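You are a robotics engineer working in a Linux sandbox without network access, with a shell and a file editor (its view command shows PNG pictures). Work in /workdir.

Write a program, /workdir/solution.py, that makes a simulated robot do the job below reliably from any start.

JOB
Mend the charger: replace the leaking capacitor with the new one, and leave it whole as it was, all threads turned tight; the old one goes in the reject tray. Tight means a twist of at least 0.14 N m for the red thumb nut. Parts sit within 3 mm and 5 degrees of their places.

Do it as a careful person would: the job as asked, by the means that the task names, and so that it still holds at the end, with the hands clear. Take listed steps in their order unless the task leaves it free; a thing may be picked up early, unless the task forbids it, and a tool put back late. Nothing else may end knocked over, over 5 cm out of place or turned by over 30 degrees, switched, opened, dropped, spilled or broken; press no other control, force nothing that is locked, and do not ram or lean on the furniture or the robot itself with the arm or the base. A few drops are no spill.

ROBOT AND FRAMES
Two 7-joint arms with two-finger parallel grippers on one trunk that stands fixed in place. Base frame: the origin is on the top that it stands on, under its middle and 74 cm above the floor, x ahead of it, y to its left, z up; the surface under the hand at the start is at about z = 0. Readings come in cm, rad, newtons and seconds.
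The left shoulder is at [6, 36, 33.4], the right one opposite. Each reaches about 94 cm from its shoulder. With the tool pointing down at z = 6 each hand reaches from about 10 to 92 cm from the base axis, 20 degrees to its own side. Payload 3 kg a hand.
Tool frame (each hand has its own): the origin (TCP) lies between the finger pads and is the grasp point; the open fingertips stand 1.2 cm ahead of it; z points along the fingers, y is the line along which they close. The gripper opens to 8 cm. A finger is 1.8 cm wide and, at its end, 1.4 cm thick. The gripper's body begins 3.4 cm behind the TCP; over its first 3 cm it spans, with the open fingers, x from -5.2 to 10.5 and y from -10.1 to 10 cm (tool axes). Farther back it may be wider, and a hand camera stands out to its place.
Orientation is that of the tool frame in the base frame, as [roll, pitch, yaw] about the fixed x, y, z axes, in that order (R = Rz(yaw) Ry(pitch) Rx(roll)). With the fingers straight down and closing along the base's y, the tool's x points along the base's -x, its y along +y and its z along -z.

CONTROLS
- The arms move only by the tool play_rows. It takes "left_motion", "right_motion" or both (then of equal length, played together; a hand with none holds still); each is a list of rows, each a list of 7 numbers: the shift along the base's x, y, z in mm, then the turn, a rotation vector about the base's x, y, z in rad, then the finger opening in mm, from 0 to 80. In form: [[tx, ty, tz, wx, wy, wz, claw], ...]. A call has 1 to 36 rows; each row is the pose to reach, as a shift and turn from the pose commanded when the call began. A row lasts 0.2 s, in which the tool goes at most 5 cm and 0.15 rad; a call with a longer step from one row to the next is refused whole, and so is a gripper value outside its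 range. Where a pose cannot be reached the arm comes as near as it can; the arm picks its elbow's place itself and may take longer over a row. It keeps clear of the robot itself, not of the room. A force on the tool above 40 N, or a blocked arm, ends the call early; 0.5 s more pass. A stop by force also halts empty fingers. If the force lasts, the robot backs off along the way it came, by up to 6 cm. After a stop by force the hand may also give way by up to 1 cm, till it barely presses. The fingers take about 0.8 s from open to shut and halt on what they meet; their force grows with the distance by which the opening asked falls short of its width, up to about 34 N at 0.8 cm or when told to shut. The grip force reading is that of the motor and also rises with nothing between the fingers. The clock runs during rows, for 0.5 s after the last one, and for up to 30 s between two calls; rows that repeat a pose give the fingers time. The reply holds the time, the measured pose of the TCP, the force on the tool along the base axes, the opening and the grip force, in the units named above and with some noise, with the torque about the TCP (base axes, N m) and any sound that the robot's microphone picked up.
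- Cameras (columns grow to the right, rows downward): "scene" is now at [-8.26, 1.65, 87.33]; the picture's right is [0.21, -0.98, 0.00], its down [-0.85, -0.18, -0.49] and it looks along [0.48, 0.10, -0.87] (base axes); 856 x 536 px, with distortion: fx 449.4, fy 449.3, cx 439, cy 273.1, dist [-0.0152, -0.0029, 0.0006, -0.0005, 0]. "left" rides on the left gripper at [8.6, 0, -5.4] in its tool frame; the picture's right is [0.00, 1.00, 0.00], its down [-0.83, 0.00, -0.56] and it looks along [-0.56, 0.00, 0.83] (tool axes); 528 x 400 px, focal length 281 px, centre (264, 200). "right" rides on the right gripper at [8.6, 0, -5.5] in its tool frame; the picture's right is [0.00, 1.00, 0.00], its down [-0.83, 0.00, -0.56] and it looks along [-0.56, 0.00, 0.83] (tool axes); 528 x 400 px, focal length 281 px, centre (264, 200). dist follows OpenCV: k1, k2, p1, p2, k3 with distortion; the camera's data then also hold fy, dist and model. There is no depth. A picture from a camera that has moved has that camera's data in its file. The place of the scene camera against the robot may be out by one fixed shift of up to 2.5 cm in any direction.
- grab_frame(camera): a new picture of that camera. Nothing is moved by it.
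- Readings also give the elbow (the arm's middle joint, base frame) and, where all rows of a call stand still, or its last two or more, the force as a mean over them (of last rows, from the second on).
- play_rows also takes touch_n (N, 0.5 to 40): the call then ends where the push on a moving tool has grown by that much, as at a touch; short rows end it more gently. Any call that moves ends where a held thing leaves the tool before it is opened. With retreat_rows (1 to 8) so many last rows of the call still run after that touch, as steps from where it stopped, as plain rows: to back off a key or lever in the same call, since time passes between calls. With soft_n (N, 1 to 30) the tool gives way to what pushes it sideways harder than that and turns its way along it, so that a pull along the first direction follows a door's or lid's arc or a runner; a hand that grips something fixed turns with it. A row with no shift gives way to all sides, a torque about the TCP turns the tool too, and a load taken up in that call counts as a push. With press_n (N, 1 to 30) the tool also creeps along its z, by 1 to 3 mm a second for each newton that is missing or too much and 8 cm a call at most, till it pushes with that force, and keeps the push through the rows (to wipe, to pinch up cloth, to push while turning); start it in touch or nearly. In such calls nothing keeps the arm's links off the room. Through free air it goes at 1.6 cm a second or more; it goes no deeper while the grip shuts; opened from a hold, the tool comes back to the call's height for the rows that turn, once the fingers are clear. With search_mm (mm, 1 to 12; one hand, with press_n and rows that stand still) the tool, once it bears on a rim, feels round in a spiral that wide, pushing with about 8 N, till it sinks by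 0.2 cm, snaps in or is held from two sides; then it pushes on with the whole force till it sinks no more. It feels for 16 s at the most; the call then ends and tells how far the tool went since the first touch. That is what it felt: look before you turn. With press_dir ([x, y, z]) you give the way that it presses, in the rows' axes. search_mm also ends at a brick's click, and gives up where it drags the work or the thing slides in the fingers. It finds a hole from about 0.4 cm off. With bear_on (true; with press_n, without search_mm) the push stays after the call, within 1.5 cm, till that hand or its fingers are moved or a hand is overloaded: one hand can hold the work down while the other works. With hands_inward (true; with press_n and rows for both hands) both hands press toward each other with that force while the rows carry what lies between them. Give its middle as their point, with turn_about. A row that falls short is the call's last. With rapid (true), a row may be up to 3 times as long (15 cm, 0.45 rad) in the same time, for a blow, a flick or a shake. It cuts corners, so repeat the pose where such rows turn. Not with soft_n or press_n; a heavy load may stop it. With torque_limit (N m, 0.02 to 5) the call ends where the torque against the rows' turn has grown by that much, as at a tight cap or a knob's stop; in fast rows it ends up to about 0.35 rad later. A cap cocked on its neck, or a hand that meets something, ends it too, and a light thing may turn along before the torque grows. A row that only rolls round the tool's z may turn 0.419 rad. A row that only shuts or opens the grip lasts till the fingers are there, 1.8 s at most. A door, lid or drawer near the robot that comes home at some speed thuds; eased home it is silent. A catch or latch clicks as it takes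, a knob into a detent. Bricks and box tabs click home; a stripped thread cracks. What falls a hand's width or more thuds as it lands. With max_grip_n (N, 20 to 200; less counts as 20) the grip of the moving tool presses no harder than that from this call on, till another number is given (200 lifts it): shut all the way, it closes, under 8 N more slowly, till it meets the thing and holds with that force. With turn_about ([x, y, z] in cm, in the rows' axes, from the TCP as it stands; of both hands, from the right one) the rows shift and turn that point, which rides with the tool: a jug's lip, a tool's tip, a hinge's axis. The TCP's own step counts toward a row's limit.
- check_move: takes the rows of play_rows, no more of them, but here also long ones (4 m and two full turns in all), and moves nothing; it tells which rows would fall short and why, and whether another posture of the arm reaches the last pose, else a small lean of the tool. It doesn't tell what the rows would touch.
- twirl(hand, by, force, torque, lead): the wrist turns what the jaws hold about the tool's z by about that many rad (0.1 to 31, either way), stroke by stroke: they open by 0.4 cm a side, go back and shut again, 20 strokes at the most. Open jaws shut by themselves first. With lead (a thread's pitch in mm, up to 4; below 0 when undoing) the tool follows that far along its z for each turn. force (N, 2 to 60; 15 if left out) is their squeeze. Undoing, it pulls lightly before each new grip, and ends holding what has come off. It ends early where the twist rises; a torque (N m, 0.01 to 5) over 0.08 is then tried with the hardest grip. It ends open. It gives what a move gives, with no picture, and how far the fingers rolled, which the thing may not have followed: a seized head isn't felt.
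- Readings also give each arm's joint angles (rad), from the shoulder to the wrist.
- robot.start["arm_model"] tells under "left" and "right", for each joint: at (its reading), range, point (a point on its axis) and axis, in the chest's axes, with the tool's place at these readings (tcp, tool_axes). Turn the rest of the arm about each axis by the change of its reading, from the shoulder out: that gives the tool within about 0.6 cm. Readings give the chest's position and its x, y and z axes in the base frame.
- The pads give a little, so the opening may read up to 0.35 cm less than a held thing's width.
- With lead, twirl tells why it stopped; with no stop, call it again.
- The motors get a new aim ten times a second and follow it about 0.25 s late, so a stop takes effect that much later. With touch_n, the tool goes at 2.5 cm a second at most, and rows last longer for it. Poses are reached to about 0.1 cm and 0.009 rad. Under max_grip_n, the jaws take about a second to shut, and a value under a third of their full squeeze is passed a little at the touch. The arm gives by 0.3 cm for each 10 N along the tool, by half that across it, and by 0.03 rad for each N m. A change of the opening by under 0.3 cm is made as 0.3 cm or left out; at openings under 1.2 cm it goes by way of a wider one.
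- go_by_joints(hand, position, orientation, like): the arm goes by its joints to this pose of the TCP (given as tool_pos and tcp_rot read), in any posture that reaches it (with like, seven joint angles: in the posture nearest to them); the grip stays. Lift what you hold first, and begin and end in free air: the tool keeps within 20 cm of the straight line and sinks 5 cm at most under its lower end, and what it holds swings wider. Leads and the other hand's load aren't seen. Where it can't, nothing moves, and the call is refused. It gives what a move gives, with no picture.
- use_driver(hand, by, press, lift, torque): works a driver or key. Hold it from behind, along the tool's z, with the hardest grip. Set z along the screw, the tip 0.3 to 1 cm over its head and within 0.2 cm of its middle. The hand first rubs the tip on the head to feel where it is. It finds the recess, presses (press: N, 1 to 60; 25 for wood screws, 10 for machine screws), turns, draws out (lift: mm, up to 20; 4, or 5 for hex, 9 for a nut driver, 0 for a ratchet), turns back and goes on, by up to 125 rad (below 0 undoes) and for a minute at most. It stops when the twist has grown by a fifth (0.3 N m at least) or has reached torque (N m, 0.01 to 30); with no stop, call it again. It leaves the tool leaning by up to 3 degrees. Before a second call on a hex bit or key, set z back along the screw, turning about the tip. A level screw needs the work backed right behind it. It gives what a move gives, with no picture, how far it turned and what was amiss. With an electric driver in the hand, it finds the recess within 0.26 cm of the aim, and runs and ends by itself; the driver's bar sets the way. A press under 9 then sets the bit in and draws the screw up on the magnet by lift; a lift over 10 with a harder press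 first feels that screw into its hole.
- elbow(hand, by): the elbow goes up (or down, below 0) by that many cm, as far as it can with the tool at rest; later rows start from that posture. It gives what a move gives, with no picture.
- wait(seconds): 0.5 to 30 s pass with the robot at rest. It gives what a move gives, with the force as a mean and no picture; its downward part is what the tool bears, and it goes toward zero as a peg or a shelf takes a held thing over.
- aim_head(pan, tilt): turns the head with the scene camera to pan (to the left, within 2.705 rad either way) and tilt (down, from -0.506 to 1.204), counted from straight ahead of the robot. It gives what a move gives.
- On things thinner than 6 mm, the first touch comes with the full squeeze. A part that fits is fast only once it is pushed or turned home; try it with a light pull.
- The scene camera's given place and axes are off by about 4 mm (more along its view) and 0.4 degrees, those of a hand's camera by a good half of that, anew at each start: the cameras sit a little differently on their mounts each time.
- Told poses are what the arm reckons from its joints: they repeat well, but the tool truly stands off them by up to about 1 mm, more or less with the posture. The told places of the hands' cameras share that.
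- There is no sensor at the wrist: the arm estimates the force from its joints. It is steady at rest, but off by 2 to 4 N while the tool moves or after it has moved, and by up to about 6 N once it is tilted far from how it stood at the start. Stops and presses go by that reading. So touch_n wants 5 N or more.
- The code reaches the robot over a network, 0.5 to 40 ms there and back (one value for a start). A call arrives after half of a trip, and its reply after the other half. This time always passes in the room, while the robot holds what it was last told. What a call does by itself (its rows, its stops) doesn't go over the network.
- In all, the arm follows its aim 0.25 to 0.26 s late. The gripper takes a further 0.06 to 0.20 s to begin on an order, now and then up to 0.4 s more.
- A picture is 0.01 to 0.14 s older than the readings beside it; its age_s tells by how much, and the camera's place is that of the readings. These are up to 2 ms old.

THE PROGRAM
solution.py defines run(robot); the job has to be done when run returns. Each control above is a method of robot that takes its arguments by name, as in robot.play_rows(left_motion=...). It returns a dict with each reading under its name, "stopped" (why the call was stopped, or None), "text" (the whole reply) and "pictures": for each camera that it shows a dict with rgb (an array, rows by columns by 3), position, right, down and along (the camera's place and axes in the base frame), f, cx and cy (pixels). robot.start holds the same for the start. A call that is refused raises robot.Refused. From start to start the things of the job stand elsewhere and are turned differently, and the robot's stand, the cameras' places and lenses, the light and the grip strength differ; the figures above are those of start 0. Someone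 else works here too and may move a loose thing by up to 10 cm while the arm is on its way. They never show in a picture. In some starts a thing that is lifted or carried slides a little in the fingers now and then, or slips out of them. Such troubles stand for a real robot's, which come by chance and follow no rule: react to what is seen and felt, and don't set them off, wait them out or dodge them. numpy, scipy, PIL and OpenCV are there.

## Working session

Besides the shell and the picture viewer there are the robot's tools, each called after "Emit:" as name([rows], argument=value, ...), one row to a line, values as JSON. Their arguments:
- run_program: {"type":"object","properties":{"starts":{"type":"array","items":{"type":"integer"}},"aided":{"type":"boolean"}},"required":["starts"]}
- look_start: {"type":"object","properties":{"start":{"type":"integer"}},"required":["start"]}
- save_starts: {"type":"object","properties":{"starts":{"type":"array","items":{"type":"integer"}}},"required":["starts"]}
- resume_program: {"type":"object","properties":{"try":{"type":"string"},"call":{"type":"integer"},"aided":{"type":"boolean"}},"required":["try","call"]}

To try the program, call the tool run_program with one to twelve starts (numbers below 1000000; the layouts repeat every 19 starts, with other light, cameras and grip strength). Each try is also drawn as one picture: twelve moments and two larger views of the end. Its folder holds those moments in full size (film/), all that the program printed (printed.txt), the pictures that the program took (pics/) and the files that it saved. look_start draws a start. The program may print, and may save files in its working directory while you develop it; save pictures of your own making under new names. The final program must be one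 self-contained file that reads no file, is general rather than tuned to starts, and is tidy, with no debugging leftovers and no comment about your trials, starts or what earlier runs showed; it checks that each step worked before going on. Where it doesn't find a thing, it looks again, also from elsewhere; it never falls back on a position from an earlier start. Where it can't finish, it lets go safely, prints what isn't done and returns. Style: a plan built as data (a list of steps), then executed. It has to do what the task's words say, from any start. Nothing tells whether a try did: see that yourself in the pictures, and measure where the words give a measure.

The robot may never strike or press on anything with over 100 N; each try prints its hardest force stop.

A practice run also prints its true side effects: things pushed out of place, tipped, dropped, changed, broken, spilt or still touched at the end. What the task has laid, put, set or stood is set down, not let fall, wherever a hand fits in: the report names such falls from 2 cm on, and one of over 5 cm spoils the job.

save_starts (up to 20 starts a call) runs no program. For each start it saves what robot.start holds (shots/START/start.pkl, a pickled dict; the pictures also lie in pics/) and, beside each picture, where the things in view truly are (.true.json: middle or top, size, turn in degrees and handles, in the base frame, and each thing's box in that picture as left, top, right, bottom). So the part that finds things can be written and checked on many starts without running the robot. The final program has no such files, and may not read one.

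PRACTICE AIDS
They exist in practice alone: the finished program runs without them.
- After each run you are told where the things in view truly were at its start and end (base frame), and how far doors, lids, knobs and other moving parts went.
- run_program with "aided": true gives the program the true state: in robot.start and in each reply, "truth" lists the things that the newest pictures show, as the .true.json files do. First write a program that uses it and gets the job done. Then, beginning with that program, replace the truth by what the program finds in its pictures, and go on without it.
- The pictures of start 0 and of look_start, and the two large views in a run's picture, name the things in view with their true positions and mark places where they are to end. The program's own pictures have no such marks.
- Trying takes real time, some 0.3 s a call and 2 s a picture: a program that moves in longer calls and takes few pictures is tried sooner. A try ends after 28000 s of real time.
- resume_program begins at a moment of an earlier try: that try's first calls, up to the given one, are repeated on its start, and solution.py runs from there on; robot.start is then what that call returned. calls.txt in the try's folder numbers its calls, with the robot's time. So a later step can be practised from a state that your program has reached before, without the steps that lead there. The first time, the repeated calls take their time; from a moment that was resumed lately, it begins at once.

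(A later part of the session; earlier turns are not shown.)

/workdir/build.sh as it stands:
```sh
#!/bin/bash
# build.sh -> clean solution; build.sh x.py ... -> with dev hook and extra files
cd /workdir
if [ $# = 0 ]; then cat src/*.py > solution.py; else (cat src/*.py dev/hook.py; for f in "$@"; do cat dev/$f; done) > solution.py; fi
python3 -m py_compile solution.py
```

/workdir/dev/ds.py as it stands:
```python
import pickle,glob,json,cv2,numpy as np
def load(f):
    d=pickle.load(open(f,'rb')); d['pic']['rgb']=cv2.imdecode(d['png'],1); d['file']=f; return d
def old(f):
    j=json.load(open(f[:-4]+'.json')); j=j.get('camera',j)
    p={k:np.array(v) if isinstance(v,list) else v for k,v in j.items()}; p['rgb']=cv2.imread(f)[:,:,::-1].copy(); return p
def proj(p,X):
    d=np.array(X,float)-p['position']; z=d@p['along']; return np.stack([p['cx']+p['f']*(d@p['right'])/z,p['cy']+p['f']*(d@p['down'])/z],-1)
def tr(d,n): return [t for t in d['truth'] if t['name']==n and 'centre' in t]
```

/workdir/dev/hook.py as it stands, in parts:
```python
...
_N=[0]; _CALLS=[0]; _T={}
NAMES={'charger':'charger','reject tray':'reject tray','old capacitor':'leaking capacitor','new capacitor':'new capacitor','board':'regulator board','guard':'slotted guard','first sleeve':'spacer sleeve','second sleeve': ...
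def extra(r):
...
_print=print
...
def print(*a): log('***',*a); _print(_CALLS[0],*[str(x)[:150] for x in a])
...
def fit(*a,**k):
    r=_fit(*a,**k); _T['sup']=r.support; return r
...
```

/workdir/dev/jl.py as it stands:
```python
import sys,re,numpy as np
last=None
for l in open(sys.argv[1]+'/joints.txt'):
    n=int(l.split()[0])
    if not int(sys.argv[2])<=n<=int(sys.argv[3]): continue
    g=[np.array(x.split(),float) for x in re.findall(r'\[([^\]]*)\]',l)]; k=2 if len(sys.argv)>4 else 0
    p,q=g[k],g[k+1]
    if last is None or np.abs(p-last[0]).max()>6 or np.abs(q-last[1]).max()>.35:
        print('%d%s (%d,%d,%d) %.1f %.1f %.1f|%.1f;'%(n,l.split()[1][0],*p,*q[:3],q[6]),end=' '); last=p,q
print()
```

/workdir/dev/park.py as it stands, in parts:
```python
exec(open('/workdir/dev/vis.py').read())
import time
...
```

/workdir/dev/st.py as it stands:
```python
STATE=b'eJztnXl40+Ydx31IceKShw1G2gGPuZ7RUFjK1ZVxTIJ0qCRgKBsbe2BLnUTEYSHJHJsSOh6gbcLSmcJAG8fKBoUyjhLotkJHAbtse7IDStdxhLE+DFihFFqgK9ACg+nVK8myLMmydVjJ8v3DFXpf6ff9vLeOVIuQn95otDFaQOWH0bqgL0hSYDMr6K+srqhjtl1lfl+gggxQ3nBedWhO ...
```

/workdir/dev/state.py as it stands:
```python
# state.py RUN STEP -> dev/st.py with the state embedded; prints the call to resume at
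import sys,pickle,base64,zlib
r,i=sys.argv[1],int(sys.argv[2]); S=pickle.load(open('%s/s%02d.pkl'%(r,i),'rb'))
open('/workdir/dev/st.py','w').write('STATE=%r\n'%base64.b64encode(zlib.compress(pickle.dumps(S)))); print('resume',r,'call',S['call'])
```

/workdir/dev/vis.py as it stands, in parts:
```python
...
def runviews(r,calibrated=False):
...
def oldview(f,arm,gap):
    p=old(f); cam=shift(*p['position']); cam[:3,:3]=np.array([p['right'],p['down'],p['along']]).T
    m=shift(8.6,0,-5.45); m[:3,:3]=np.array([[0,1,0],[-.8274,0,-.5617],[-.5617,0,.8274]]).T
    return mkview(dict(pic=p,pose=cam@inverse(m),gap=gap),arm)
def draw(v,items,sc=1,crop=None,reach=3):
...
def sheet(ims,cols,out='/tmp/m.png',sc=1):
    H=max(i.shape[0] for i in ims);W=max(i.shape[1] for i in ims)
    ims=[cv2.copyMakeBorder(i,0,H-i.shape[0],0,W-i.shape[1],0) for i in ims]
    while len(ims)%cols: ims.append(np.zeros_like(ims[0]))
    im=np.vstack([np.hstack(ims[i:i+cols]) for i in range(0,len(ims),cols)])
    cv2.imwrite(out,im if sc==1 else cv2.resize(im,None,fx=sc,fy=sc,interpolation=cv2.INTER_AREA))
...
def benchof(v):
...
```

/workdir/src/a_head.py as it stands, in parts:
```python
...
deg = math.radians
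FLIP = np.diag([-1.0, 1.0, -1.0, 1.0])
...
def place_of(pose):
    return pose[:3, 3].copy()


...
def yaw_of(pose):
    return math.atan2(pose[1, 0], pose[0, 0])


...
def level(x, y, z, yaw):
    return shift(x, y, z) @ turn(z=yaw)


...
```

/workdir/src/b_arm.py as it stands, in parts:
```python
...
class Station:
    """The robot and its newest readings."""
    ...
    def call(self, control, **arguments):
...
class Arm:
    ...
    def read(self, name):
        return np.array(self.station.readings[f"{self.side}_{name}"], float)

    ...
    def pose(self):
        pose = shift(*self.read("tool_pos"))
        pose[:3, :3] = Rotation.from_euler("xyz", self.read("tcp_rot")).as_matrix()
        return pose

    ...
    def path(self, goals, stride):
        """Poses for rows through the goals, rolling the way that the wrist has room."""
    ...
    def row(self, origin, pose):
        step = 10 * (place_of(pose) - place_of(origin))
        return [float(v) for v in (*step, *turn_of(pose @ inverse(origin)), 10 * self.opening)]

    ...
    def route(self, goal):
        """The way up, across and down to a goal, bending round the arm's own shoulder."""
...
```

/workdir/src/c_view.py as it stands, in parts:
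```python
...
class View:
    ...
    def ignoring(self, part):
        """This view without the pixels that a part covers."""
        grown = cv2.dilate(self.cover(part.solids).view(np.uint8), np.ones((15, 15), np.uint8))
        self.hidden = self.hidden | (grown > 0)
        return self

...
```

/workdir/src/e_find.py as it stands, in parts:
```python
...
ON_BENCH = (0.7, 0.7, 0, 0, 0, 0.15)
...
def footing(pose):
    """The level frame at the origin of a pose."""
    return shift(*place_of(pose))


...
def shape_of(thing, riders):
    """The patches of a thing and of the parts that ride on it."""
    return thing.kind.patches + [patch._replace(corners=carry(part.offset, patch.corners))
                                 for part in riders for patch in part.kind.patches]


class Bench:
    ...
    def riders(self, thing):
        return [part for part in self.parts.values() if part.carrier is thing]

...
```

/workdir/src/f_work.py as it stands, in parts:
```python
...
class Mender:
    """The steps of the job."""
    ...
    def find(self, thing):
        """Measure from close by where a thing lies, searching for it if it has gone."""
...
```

```bash
cd /workdir && cat > /tmp/t2.py <<'E'
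exec(open('dev/vis.py').read())
ims=[]
vs=runviews('runs/026_start2',True)
for c in (277,279):
    v=[v for v in vs if v.d['call']==c][0]; b=benchof(v); 
    for p in b.held: v.ignoring(p) if c==277 else 0
    P=shape_of(b.charger,b.riders(b.charger)); f=fit(P,b.charger.pose,[v],ON_BENCH,footing(b.charger.pose)); print(c,f.support,place_of(f.pose),math.degrees(yaw_of(f.pose)),place_of(b.charger.pose))
    ims.append(draw(v,[(P,f.pose)]+([(p.kind.patches,p.pose) for p in b.held] if c==279 else [])))
vs=runviews('runs/026_start0',True)
for c in (251,265,283-3):
    v=min(vs,key=lambda v:abs(v.d['call']-c)); w=vs[vs.index(v)+(c==251)]; p=benchof(w).parts['new capacitor']; print(v.d['call'],v.d['tag'],p.pose[:3,2])
    ims.append(draw(v,[(p.kind.patches,p.pose)],sc=2,crop=(350,400)))
sheet([np.hstack(ims[:2]),np.hstack(ims[2:])],1)
E
python3 /tmp/t2.py
```

```text
277 0.7570093457943925 [32.98 15.11  0.  ] 90.1309743110296 [32.74 15.09  0.  ]
279 0.3681710213776722 [32.96 14.96  0.  ] 90.36248406721917 [32.98 15.11  0.  ]
251 look_from/views_of/<genexpr>/<genexpr> [ 0.88 -0.48  0.  ]
265 pick_up/fetch/plug_in/carry_out [ 0.88 -0.48  0.  ]
282 pick_up/fetch/plug_in/carry_out [ 0.88 -0.47  0.  ]
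```

View /tmp/m.png

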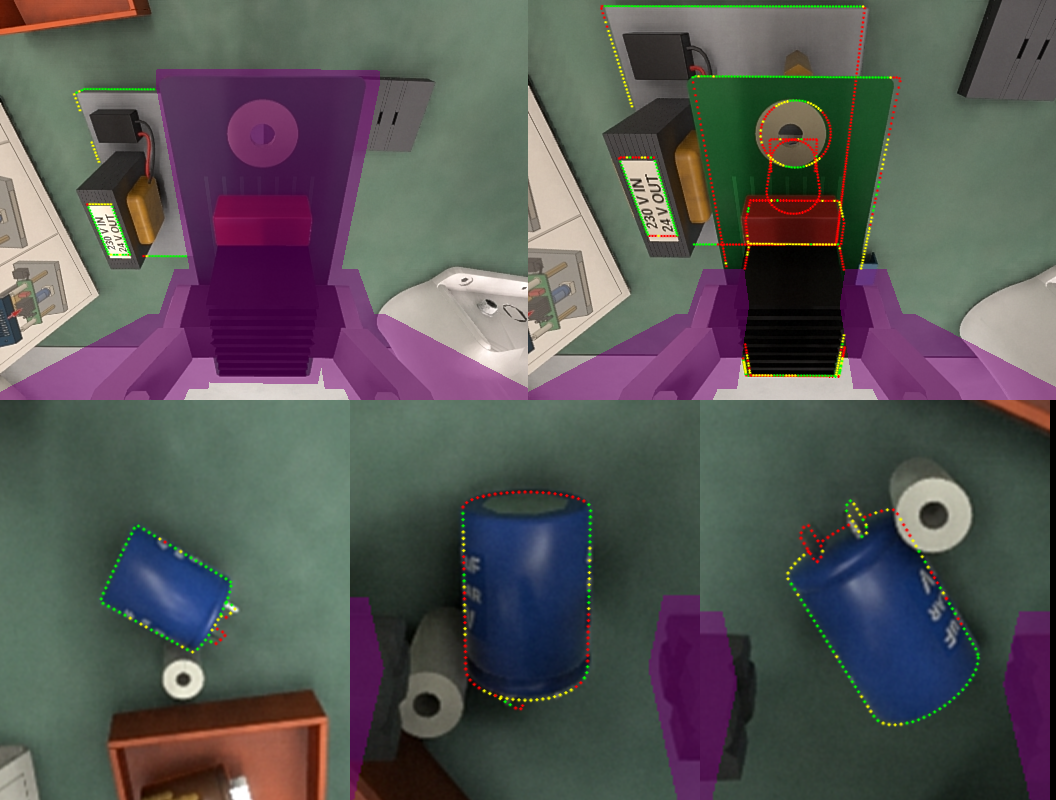

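```bash
cd /workdir && cat > dev/d6.py <<'E'
def run(robot):
    st=Station(robot); robot.start['arm_model']=_pk.loads(__import__('zlib').decompress(_b64.b64decode(STATE)))['arm_model']
    m=Mender(robot); R,L=m.right,m.left; R.opening=R.gap-.9; st=R.station
    _print(place_of(R.pose),math.degrees(yaw_of(R.pose@FLIP)),R.read('joint angles'),L.read('joint angles'))
    def chk(g):
        origin, poses = R.pose, R.path(R.route(g), 3.5)
        picked = np.linspace(0, len(poses) - 1, min(len(poses), 24)).round().astype(int)
        t=st.call("check_move", right_motion=[R.row(origin, poses[i]) for i in picked])["text"]
        _print(place_of(g),len(picked),t[t.find('fall short'):][:260] if 'fall short' in t else 'ok')
    for x,y,a in((29,36,30),(29,36,90),(25,39,90),(25,39,150),(30,42,90),(33,-10,90)): chk(level(x,y,1.5,deg(a))@FLIP)
    for i,(p,t) in enumerate(((-0.9,0.6),(-0.9,0.0))):
        robot.aim_head(pan=p,tilt=t); _pk.dump(robot.grab_frame(camera='scene')['pictures']['scene'],open('sc%d.pkl'%i,'wb'))
E
python3 dev/state.py runs/026_start16 4; ./build.sh st.py d6.py; sed -n 76,84p runs/026_start16/calls.txt | tr '\n' ';'
```

```text
resume runs/026_start16 call 66
76 321.7 s play_rows;77 385.2 s twirl;78 392.3 s play_rows;79 402.2 s twirl;80 403.1 s play_rows;81 404.2 s play_rows;82 404.3 s check_move;83 404.3 s check_move;84 404.4 s check_move;
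```

Emit:
resume_program(try="runs/026_start16", call=100)

```text
start 16: the program ran to its end; ended at 408 s after 10 calls; force stops 0; side effects: power nut is still touched; picture: runs/027_start16/film.png
truly, at the start (base frame, cm): regulator board middle [22.8, 20.0, 7.9], turned -90.0 degrees; slotted guard middle [22.8, 20.0, 9.5], turned -90.0 degrees; new capacitor middle [11.3, 17.3, 1.5], turned -106.0 degrees; red thumb nut middle [22.8, 25.8, 10.9], turned -90.0 degrees; red thumb nut middle [22.8, 14.2, 10.9], turned -90.0 degrees; leaking capacitor middle [22.8, 20.0, 4.2], turned -90.0 degrees; reject tray top [27.9, -0.5, 0.4], turned 86.0 degrees; charger leaflet middle [46.4, 26.0, 13.3], turned -87.0 degrees; charger middle [26.0, 20.0, 5.6], turned -90.0 degrees; reject tray middle [27.9, -0.5, 1.4], turned -94.0 degrees
truly, at the end (base frame, cm): regulator board middle [22.7, 19.9, 7.9], turned -90.0 degrees; spacer sleeve middle [22.7, 25.7, 8.5], turned -90.0 degrees; spacer sleeve middle [22.8, 14.1, 8.5], turned -90.0 degrees; slotted guard middle [22.7, 19.9, 9.5], turned -90.0 degrees; new capacitor middle [11.3, 17.3, 1.5], turned -106.0 degrees; red thumb nut middle [22.7, 25.7, 17.1], turned -65.0 degrees; red thumb nut middle [20.0, -0.1, 0.7], turned -143.0 degrees; charger middle [25.9, 20.0, 5.6], turned -90.0 degrees; charger leaflet middle [46.4, 26.0, 13.3], turned -87.0 degrees; capacitor holder middle [13.9, 6.1, 0.6], turned -91.0 degrees; reject tray middle [27.9, -0.5, 1.4], turned -94.0 degrees
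[22.82 25.58 18.04] -67.41379325679324 [ 0.4   0.78  1.06  1.82 -0.79  1.04 -3.33] [-2.21 -0.56 -0.06  2.73 -0.04  0.97  0.03]
[29.  36.   1.5] 24 fall short: row 14, 15, 16, 17, 18, 19, 20, 21, 22, 23, 24 (row 14: joint 7 at its end (1 is at the shoulder); short by 0.3 cm and 2.723 rad; another posture of the arm reaches the last pose)
[29.  36.   1.5] 24 fall short: row 18, 19, 20, 21, 22, 23, 24 (row 18: joint 7 at its end (1 is at the shoulder); short by 0.4 cm and 2.618 rad; another posture of the arm reaches the last pose)
[25.  39.   1.5] 24 fall short: row 5, 6, 7, 8, 9, 10, 11, 12, 13, 14, 15, 16, 17, 18, 19, 20, 21, 22, 23, 24 (row 5: the arm would meet the other arm; short by 0.3 cm and 0.087 rad; no clear posture reaches the last pose from here; it does with the tool turned by [0.367, 0.367, 
[25.  39.   1.5] 24 fall short: row 6, 7, 8, 9, 10, 11, 12, 13, 14, 15, 16, 17, 18, 19, 20, 21, 22 (row 6: the arm would meet the other arm; short by 0.8 cm and 0.14 rad; another posture of the arm reaches the last pose)
[30.  42.   1.5] 24 fall short: row 8, 9, 10, 11, 12, 13, 14, 15, 16, 17, 18, 19, 20, 21, 22, 23, 24 (row 8: the arm would meet the other arm; short by 1.3 cm and 0.262 rad; no clear posture reaches the last pose from here; it does with the tool turned by [0.524, 0.0, 0.0] rad ab
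[ 33.  -10.    1.5] 24 fall short: row 18, 19, 20, 21, 22, 23, 24 (row 18: joint 2, 7 at its end (1 is at the shoulder); short by 1.3 cm and 2.583 rad; another posture of the arm reaches the last pose)
```

```bash
cd /workdir && python3 dev/jl.py runs/026_start16 30 82; grep twirl runs/026_start16/log.txt | cut -c1-120 | head -3; python3 - <<'E'
exec(open('dev/vis.py').read())
ims=[]
for i in range(2):
    p=pickle.load(open('runs/027_start16/sc%d.pkl'%i,'rb')); im=p['rgb'][:,:,::-1].copy()
    R=np.array([p['right'],p['down'],p['along']])
    for P in [(x,y,z) for x in(10,35) for y in (-56,-80) for z in (0,)]:
        l=R@(np.array(P)-p['position'])
        if l[2]>1:
            u=(np.array([p['cx'],p['cy']])+p['f']*l[:2]/l[2]).astype(int).tolist(); cv2.circle(im,u,4,(0,0,255),-1); cv2.putText(im,'%d,%d'%P[:2],u,0,.6,(0,0,255),2)
    ims.append(im)
sheet(ims,2,sc=0.6)
E
```

```text
41p (26,15,18) 1.6 0.2 -0.4|-0.5; 44p (23,14,14) 1.7 0.3 -0.5|0.4; 50t (23,14,12) 0.2 0.6 1.0|-3.4; 51p (23,14,12) 0.9 0.3 0.3|0.7; 52t (23,14,12) 0.1 0.7 1.1|-3.4; 53p (23,14,12) 0.8 0.3 0.4|0.7; 54t (23,14,13) 0.1 0.7 1.2|-3.4; 59p (20,0,18) 0.1 -0.5 1.2|-1.9; 61e (20,0,18) 1.0 -0.2 0.3|-1.5; 62p (20,0,6) 1.0 0.2 0.2|-1.2; 68p (26,15,18) 0.9 0.2 0.3|-0.3; 71p (23,26,14) 1.1 0.5 0.2|0.7; 75t (23,26,12) 0.5 0.9 1.0|-3.3; 76p (23,26,12) 1.1 0.6 0.2|0.7; 77t (23,26,12) 0.5 0.9 1.0|-3.3; 78p (23,26,12) 1.1 0.6 0.3|0.7; 79t (23,26,13) 0.4 0.9 1.0|-3.3; 
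[50 132]    twirl z12.01 F [1.1, 0.6, 0.4] gap 3.4 fingers rolled: -17.104 | strokes: 6 T[-0.28, 0.16, -0.02]
[52 205]    twirl z12.27 F [-0.3, -0.2, 0.5] gap 3.3 fingers rolled: -17.104 | strokes: 6 T[0.05, 0.07, 0.11]
[54 222]    twirl z12.89 F [1.2, 1.1, 0.8] gap 2.0 fingers rolled: -4.538 | strokes: 2 | stopped: it has come off its th
```

View /tmp/m.png

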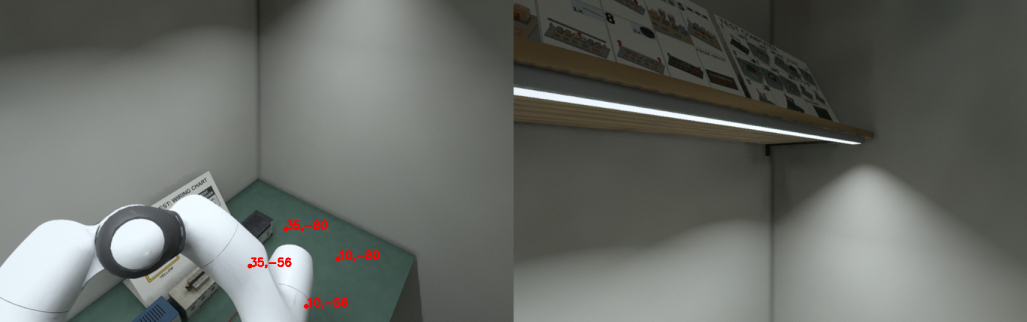

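```bash
cd /workdir && cat build.sh && wc -l src/*.py && cat src/a_head.py src/b_arm.py
```

```text
#!/bin/bash
# build.sh -> clean solution; build.sh x.py ... -> with dev hook and extra files
cd /workdir
if [ $# = 0 ]; then cat src/*.py > solution.py; else (cat src/*.py dev/hook.py; for f in "$@"; do cat dev/$f; done) > solution.py; fi
python3 -m py_compile solution.py
   87 src/a_head.py
  208 src/b_arm.py
  215 src/c_view.py
  151 src/d_parts.py
  160 src/e_find.py
  467 src/f_work.py
   49 src/g_plan.py
 1337 total
"""Mend the charger: swap the leaking capacitor for the new one and close it up again.

The right hand does the work. The left hand takes the new capacitor off the bench and passes
it over end first, so that the right hand holds it upright. Everything is found with the hand
cameras, by fitting the outlines of the parts to the pictures.

Lengths are in cm and angles in rad. A pose is a 4 x 4 matrix in the base frame.
"""
import itertools
import math
from collections import namedtuple
from dataclasses import dataclass, replace

import cv2
import numpy as np
from scipy.ndimage import map_coordinates
from scipy.optimize import least_squares
from scipy.spatial.transform import Rotation


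class Trouble(Exception):
    """Something did not work; the step may be tried again."""


# ---------------------------------------------------------------- poses

deg = math.radians
FLIP = np.diag([-1.0, 1.0, -1.0, 1.0])


def shift(x=0.0, y=0.0, z=0.0):
    pose = np.eye(4)
    pose[:3, 3] = x, y, z
    return pose


def turn(x=0.0, y=0.0, z=0.0):
    """The turn by a rotation vector."""
    pose = np.eye(4)
    pose[:3, :3] = Rotation.from_rotvec([x, y, z]).as_matrix()
    return pose


def nudge(step):
    """The pose of a shift (first three numbers) and a turn (last three)."""
    return shift(*step[:3]) @ turn(*step[3:])


def inverse(pose):
    return np.linalg.inv(pose)


def place_of(pose):
    return pose[:3, 3].copy()


def turn_of(pose):
    return Rotation.from_matrix(pose[:3, :3]).as_rotvec()


def yaw_of(pose):
    return math.atan2(pose[1, 0], pose[0, 0])


def carry(pose, points):
    return np.asarray(points, float) @ pose[:3, :3].T + pose[:3, 3]


def level(x, y, z, yaw):
    return shift(x, y, z) @ turn(z=yaw)


def at_height(pose, z):
    return shift(z=z - pose[2, 3]) @ pose


def apart(a, b):
    """Distance and angle between two poses."""
    return np.linalg.norm(a[:3, 3] - b[:3, 3]), np.linalg.norm(turn_of(a @ inverse(b)))


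def unit(vector):
    return vector / np.maximum(np.linalg.norm(vector, axis=-1, keepdims=True), 1e-9)


def wrap(angle, period=2 * math.pi):
    return (angle + period / 2) % period - period / 2


# ---------------------------------------------------------------- arms

TRAVEL = 18.0       # height of the tool at which whatever it carries clears the charger
RESTING = 29.0      # height of the tool at rest
NEAREST = 28.5      # how near to its own shoulder a hand works well
SQUEEZE = 0.9       # how far under a part's width the fingers are sent to hold it


class Station:
    """The robot and its newest readings."""

    def __init__(self, robot):
        self.robot, self.readings = robot, robot.start

    def call(self, control, **arguments):
        try:
            reply = getattr(self.robot, control)(**arguments)
        except self.robot.Refused as refusal:
            raise Trouble(f"{control} was refused: {refusal}") from refusal
        self.readings = {**self.readings, **reply}
        return reply


class Arm:
    """One arm with its gripper and its camera."""

    def __init__(self, station, side, travel, way_out):
        model = station.readings["arm_model"][side]
        self.station, self.side = station, side
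        self.travel = travel        # the height at which it crosses the bench
        self.way_out = way_out      # the bearings by which it swings to its place of rest
        self.shoulder = np.add(model["point"][0], station.readings["chest position"])
        self.outward = math.copysign(1.0, self.shoulder[1])
        self.roll_middle = np.mean(model["range"][6])
        self.opening = min(8.0, self.gap)
        self.mount = np.zeros(6)    # how the camera truly sits against its told place
        self.white = None           # the mat's colour as this camera sees it
        self.load = None            # the part in the fingers

    def read(self, name):
        return np.array(self.station.readings[f"{self.side}_{name}"], float)

    @property
    def pose(self):
        pose = shift(*self.read("tool_pos"))
        pose[:3, :3] = Rotation.from_euler("xyz", self.read("tcp_rot")).as_matrix()
        return pose

    @property
    def gap(self):
        return float(self.read("finger_gap"))

    def look(self):
        picture = self.station.call("grab_frame", camera=self.side)["pictures"][self.side]
        if self.white is None:
            self.white = mat_colour(picture["rgb"])
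        return View(picture, self)

    def reach_to(self, pose):
        """The level line from the shoulder to the wrist of a tool pose."""
        return (carry(pose, [0, 0, -21]) - self.shoulder)[:2]

    def bearing(self, pose):
        return math.atan2(*self.reach_to(pose)[::-1])

    def roll_at(self, pose):
        """The last joint's angle from its middle, with the tool pointing down at this pose."""
        return wrap(self.bearing(pose) - yaw_of(pose @ FLIP) + self.outward * self.roll_middle)

    def rolled(self, pose, roll):
        """A downward pose, turned so that the last joint stands this far from its middle."""
        return pose @ turn(z=roll - self.roll_at(pose))

    def strain(self, pose):
        """How far a downward pose lies outside the range in which the arm moves freely."""
        own = np.linalg.norm(self.reach_to(pose))
        other = math.dist(pose[:2, 3], self.shoulder[:2] * [1, -1])
        return np.maximum([NEAREST - own, own - 80, 17 - other, 10 * (abs(self.roll_at(pose)) - 2.15)], 0).sum()

    def tucked(self, bearing, height):
        """The pose near the shoulder in which the arm points along a bearing."""
        return level(*self.shoulder[:2], height, bearing) @ shift(NEAREST + 7) @ FLIP

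    def path(self, goals, stride):
        """Poses for rows through the goals, rolling the way that the wrist has room."""
        start, poses = self.pose, []
        roll = -self.outward * (self.read("joint angles")[6] - self.roll_middle)
        for goal in goals:
            axis = np.cross(start[:3, 2], goal[:3, 2])
            lean = math.atan2(np.linalg.norm(axis), start[:3, 2] @ goal[:3, 2])
            leaning = unit(axis) * lean
            twist = yaw_of(inverse(turn(*leaning) @ start) @ goal)
            roll += self.bearing(goal) - self.bearing(start)
            twist = wrap(roll + twist) - roll
            roll += twist
            way = place_of(goal) - place_of(start)
            count = math.ceil(max(np.linalg.norm(way) / stride, (lean + abs(twist)) / 0.14, 1))
            for part in np.r_[np.arange(1, count + 1) / count, 1.0]:
                pose = turn(*(leaning * part)) @ start @ turn(z=twist * part)
                pose[:3, 3] = place_of(start) + way * part
                poses.append(pose)
            start = goal
        return poses

    def row(self, origin, pose):
        step = 10 * (place_of(pose) - place_of(origin))
        return [float(v) for v in (*step, *turn_of(pose @ inverse(origin)), 10 * self.opening)]

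    def play(self, rows, **options):
        reply = self.station.call("play_rows", **{f"{self.side}_motion": rows}, **options)
        if self.has_lost_load():
            raise Trouble(f"the {self.load.name} slipped out of the fingers")
        return reply

    def has_lost_load(self):
        return self.load is not None and self.gap < self.load.kind.width - 0.5

    def move(self, *goals, stride=3.5, touch=None):
        """Go through the goals in straight lines. With touch, tell whether something was met."""
        origin, poses = self.pose, self.path(goals, stride)
        options = {"touch_n": touch} if touch else {}
        for first in range(0, len(poses), 36):
            batch = poses[first:first + 36]
            reply = self.play([self.row(origin, pose) for pose in batch], **options)
            if reply["stopped"] and touch:
                return True
            if reply["stopped"]:
                raise Trouble(f"the {self.side} hand was stopped: {reply['stopped']}")
            distance, angle = apart(self.pose, batch[-1])
            if "out of reach" in reply["text"] and (distance > 0.5 or angle > 0.05):
                raise Trouble(f"the {self.side} hand cannot reach {place_of(batch[-1]).round()}")
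            origin = batch[-1]
        return False

    def route(self, goal):
        """The way up, across and down to a goal, bending round the arm's own shoulder."""
        start, height = self.pose, max(self.travel, goal[2, 3])
        ends = [[at_height(pose, height)] if pose[2, 3] < height - 0.5 else [] for pose in (start, goal)]
        line = np.linspace(place_of(start), place_of(goal), 30)[:, :2] - self.shoulder[:2]
        x, y = line[np.linalg.norm(line, axis=1).argmin()]
        bends = []
        if math.hypot(x, y) < min(NEAREST, *np.linalg.norm(line[[0, -1]], axis=1)) - 1:
            first, last = self.bearing(start), self.bearing(goal)
            bearings = np.linspace(first, last, 2 + math.ceil(abs(last - first) / deg(45)))
            bends = [self.tucked(bearing, height) for bearing in bearings[1:-1]]
        return (*ends[0], *bends, *ends[1], goal)

    def fly(self, goal):
        """Go to a goal over the top of everything, with the elbow up."""
        along, elbow = unit(self.reach_to(self.pose)), self.read("elbow") - self.shoulder
        if abs(along[0] * elbow[1] - along[1] * elbow[0]) > 8:
            self.station.call("elbow", hand=self.side, by=30)
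        self.move(*self.route(goal))

    def swing(self, bearings):
        """Turn about the shoulder from bearing to bearing, in the arm's plain posture."""
        for bearing in bearings:
            pose = self.tucked(bearing, RESTING)
            self.station.call("go_by_joints", hand=self.side, position=place_of(pose).tolist(),
                              orientation=Rotation.from_matrix(pose[:3, :3]).as_euler("xyz").tolist(),
                              like=[-self.outward * bearing, -0.6, 0, 2.7, 0, 1.0, 0])

    def is_resting(self):
        return apart(self.pose, self.tucked(self.way_out[-1], RESTING))[0] < 2

    def is_twisted(self):
        """Whether the upper arm has rolled over, which leaves it little room to move."""
        return abs(self.read("joint angles")[2]) > 1.5

    def retire(self):
        """Go to the place of rest, out of the other arm's way."""
        if not self.is_resting():
            self.fly(self.tucked(self.way_out[0], RESTING))
            self.swing(self.way_out)

    def wake(self):
        """Get ready to move over the bench."""
        if self.is_twisted():
            self.retire()
        if self.is_resting():
            self.swing(self.way_out[-2::-1])

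    def settle(self, goal):
        """Go to a goal nearby and take up what the joints' friction leaves of the move."""
        for _ in range(3):
            self.move(goal, stride=1.5)
            distance, angle = apart(self.pose, goal)
            if distance < 0.07 and angle < 0.008:
                return

    def can_reach(self, goal):
        origin, poses = self.pose, self.path(self.route(goal), 3.5)
        picked = np.linspace(0, len(poses) - 1, min(len(poses), 24)).round().astype(int)
        rows = [self.row(origin, poses[i]) for i in picked]
        return "fall short" not in self.station.call("check_move", **{f"{self.side}_motion": rows})["text"]

    def grip(self, opening):
        """Set the opening and tell the gap that results."""
        self.opening = opening
        self.play([self.row(np.eye(4), np.eye(4))] * 2)
        return self.gap

    def twirl(self, by, **options):
        text = self.station.call("twirl", hand=self.side, by=by, **options)["text"]
        self.opening = self.gap - (SQUEEZE if "still held" in text else 0.0)
        return text
```

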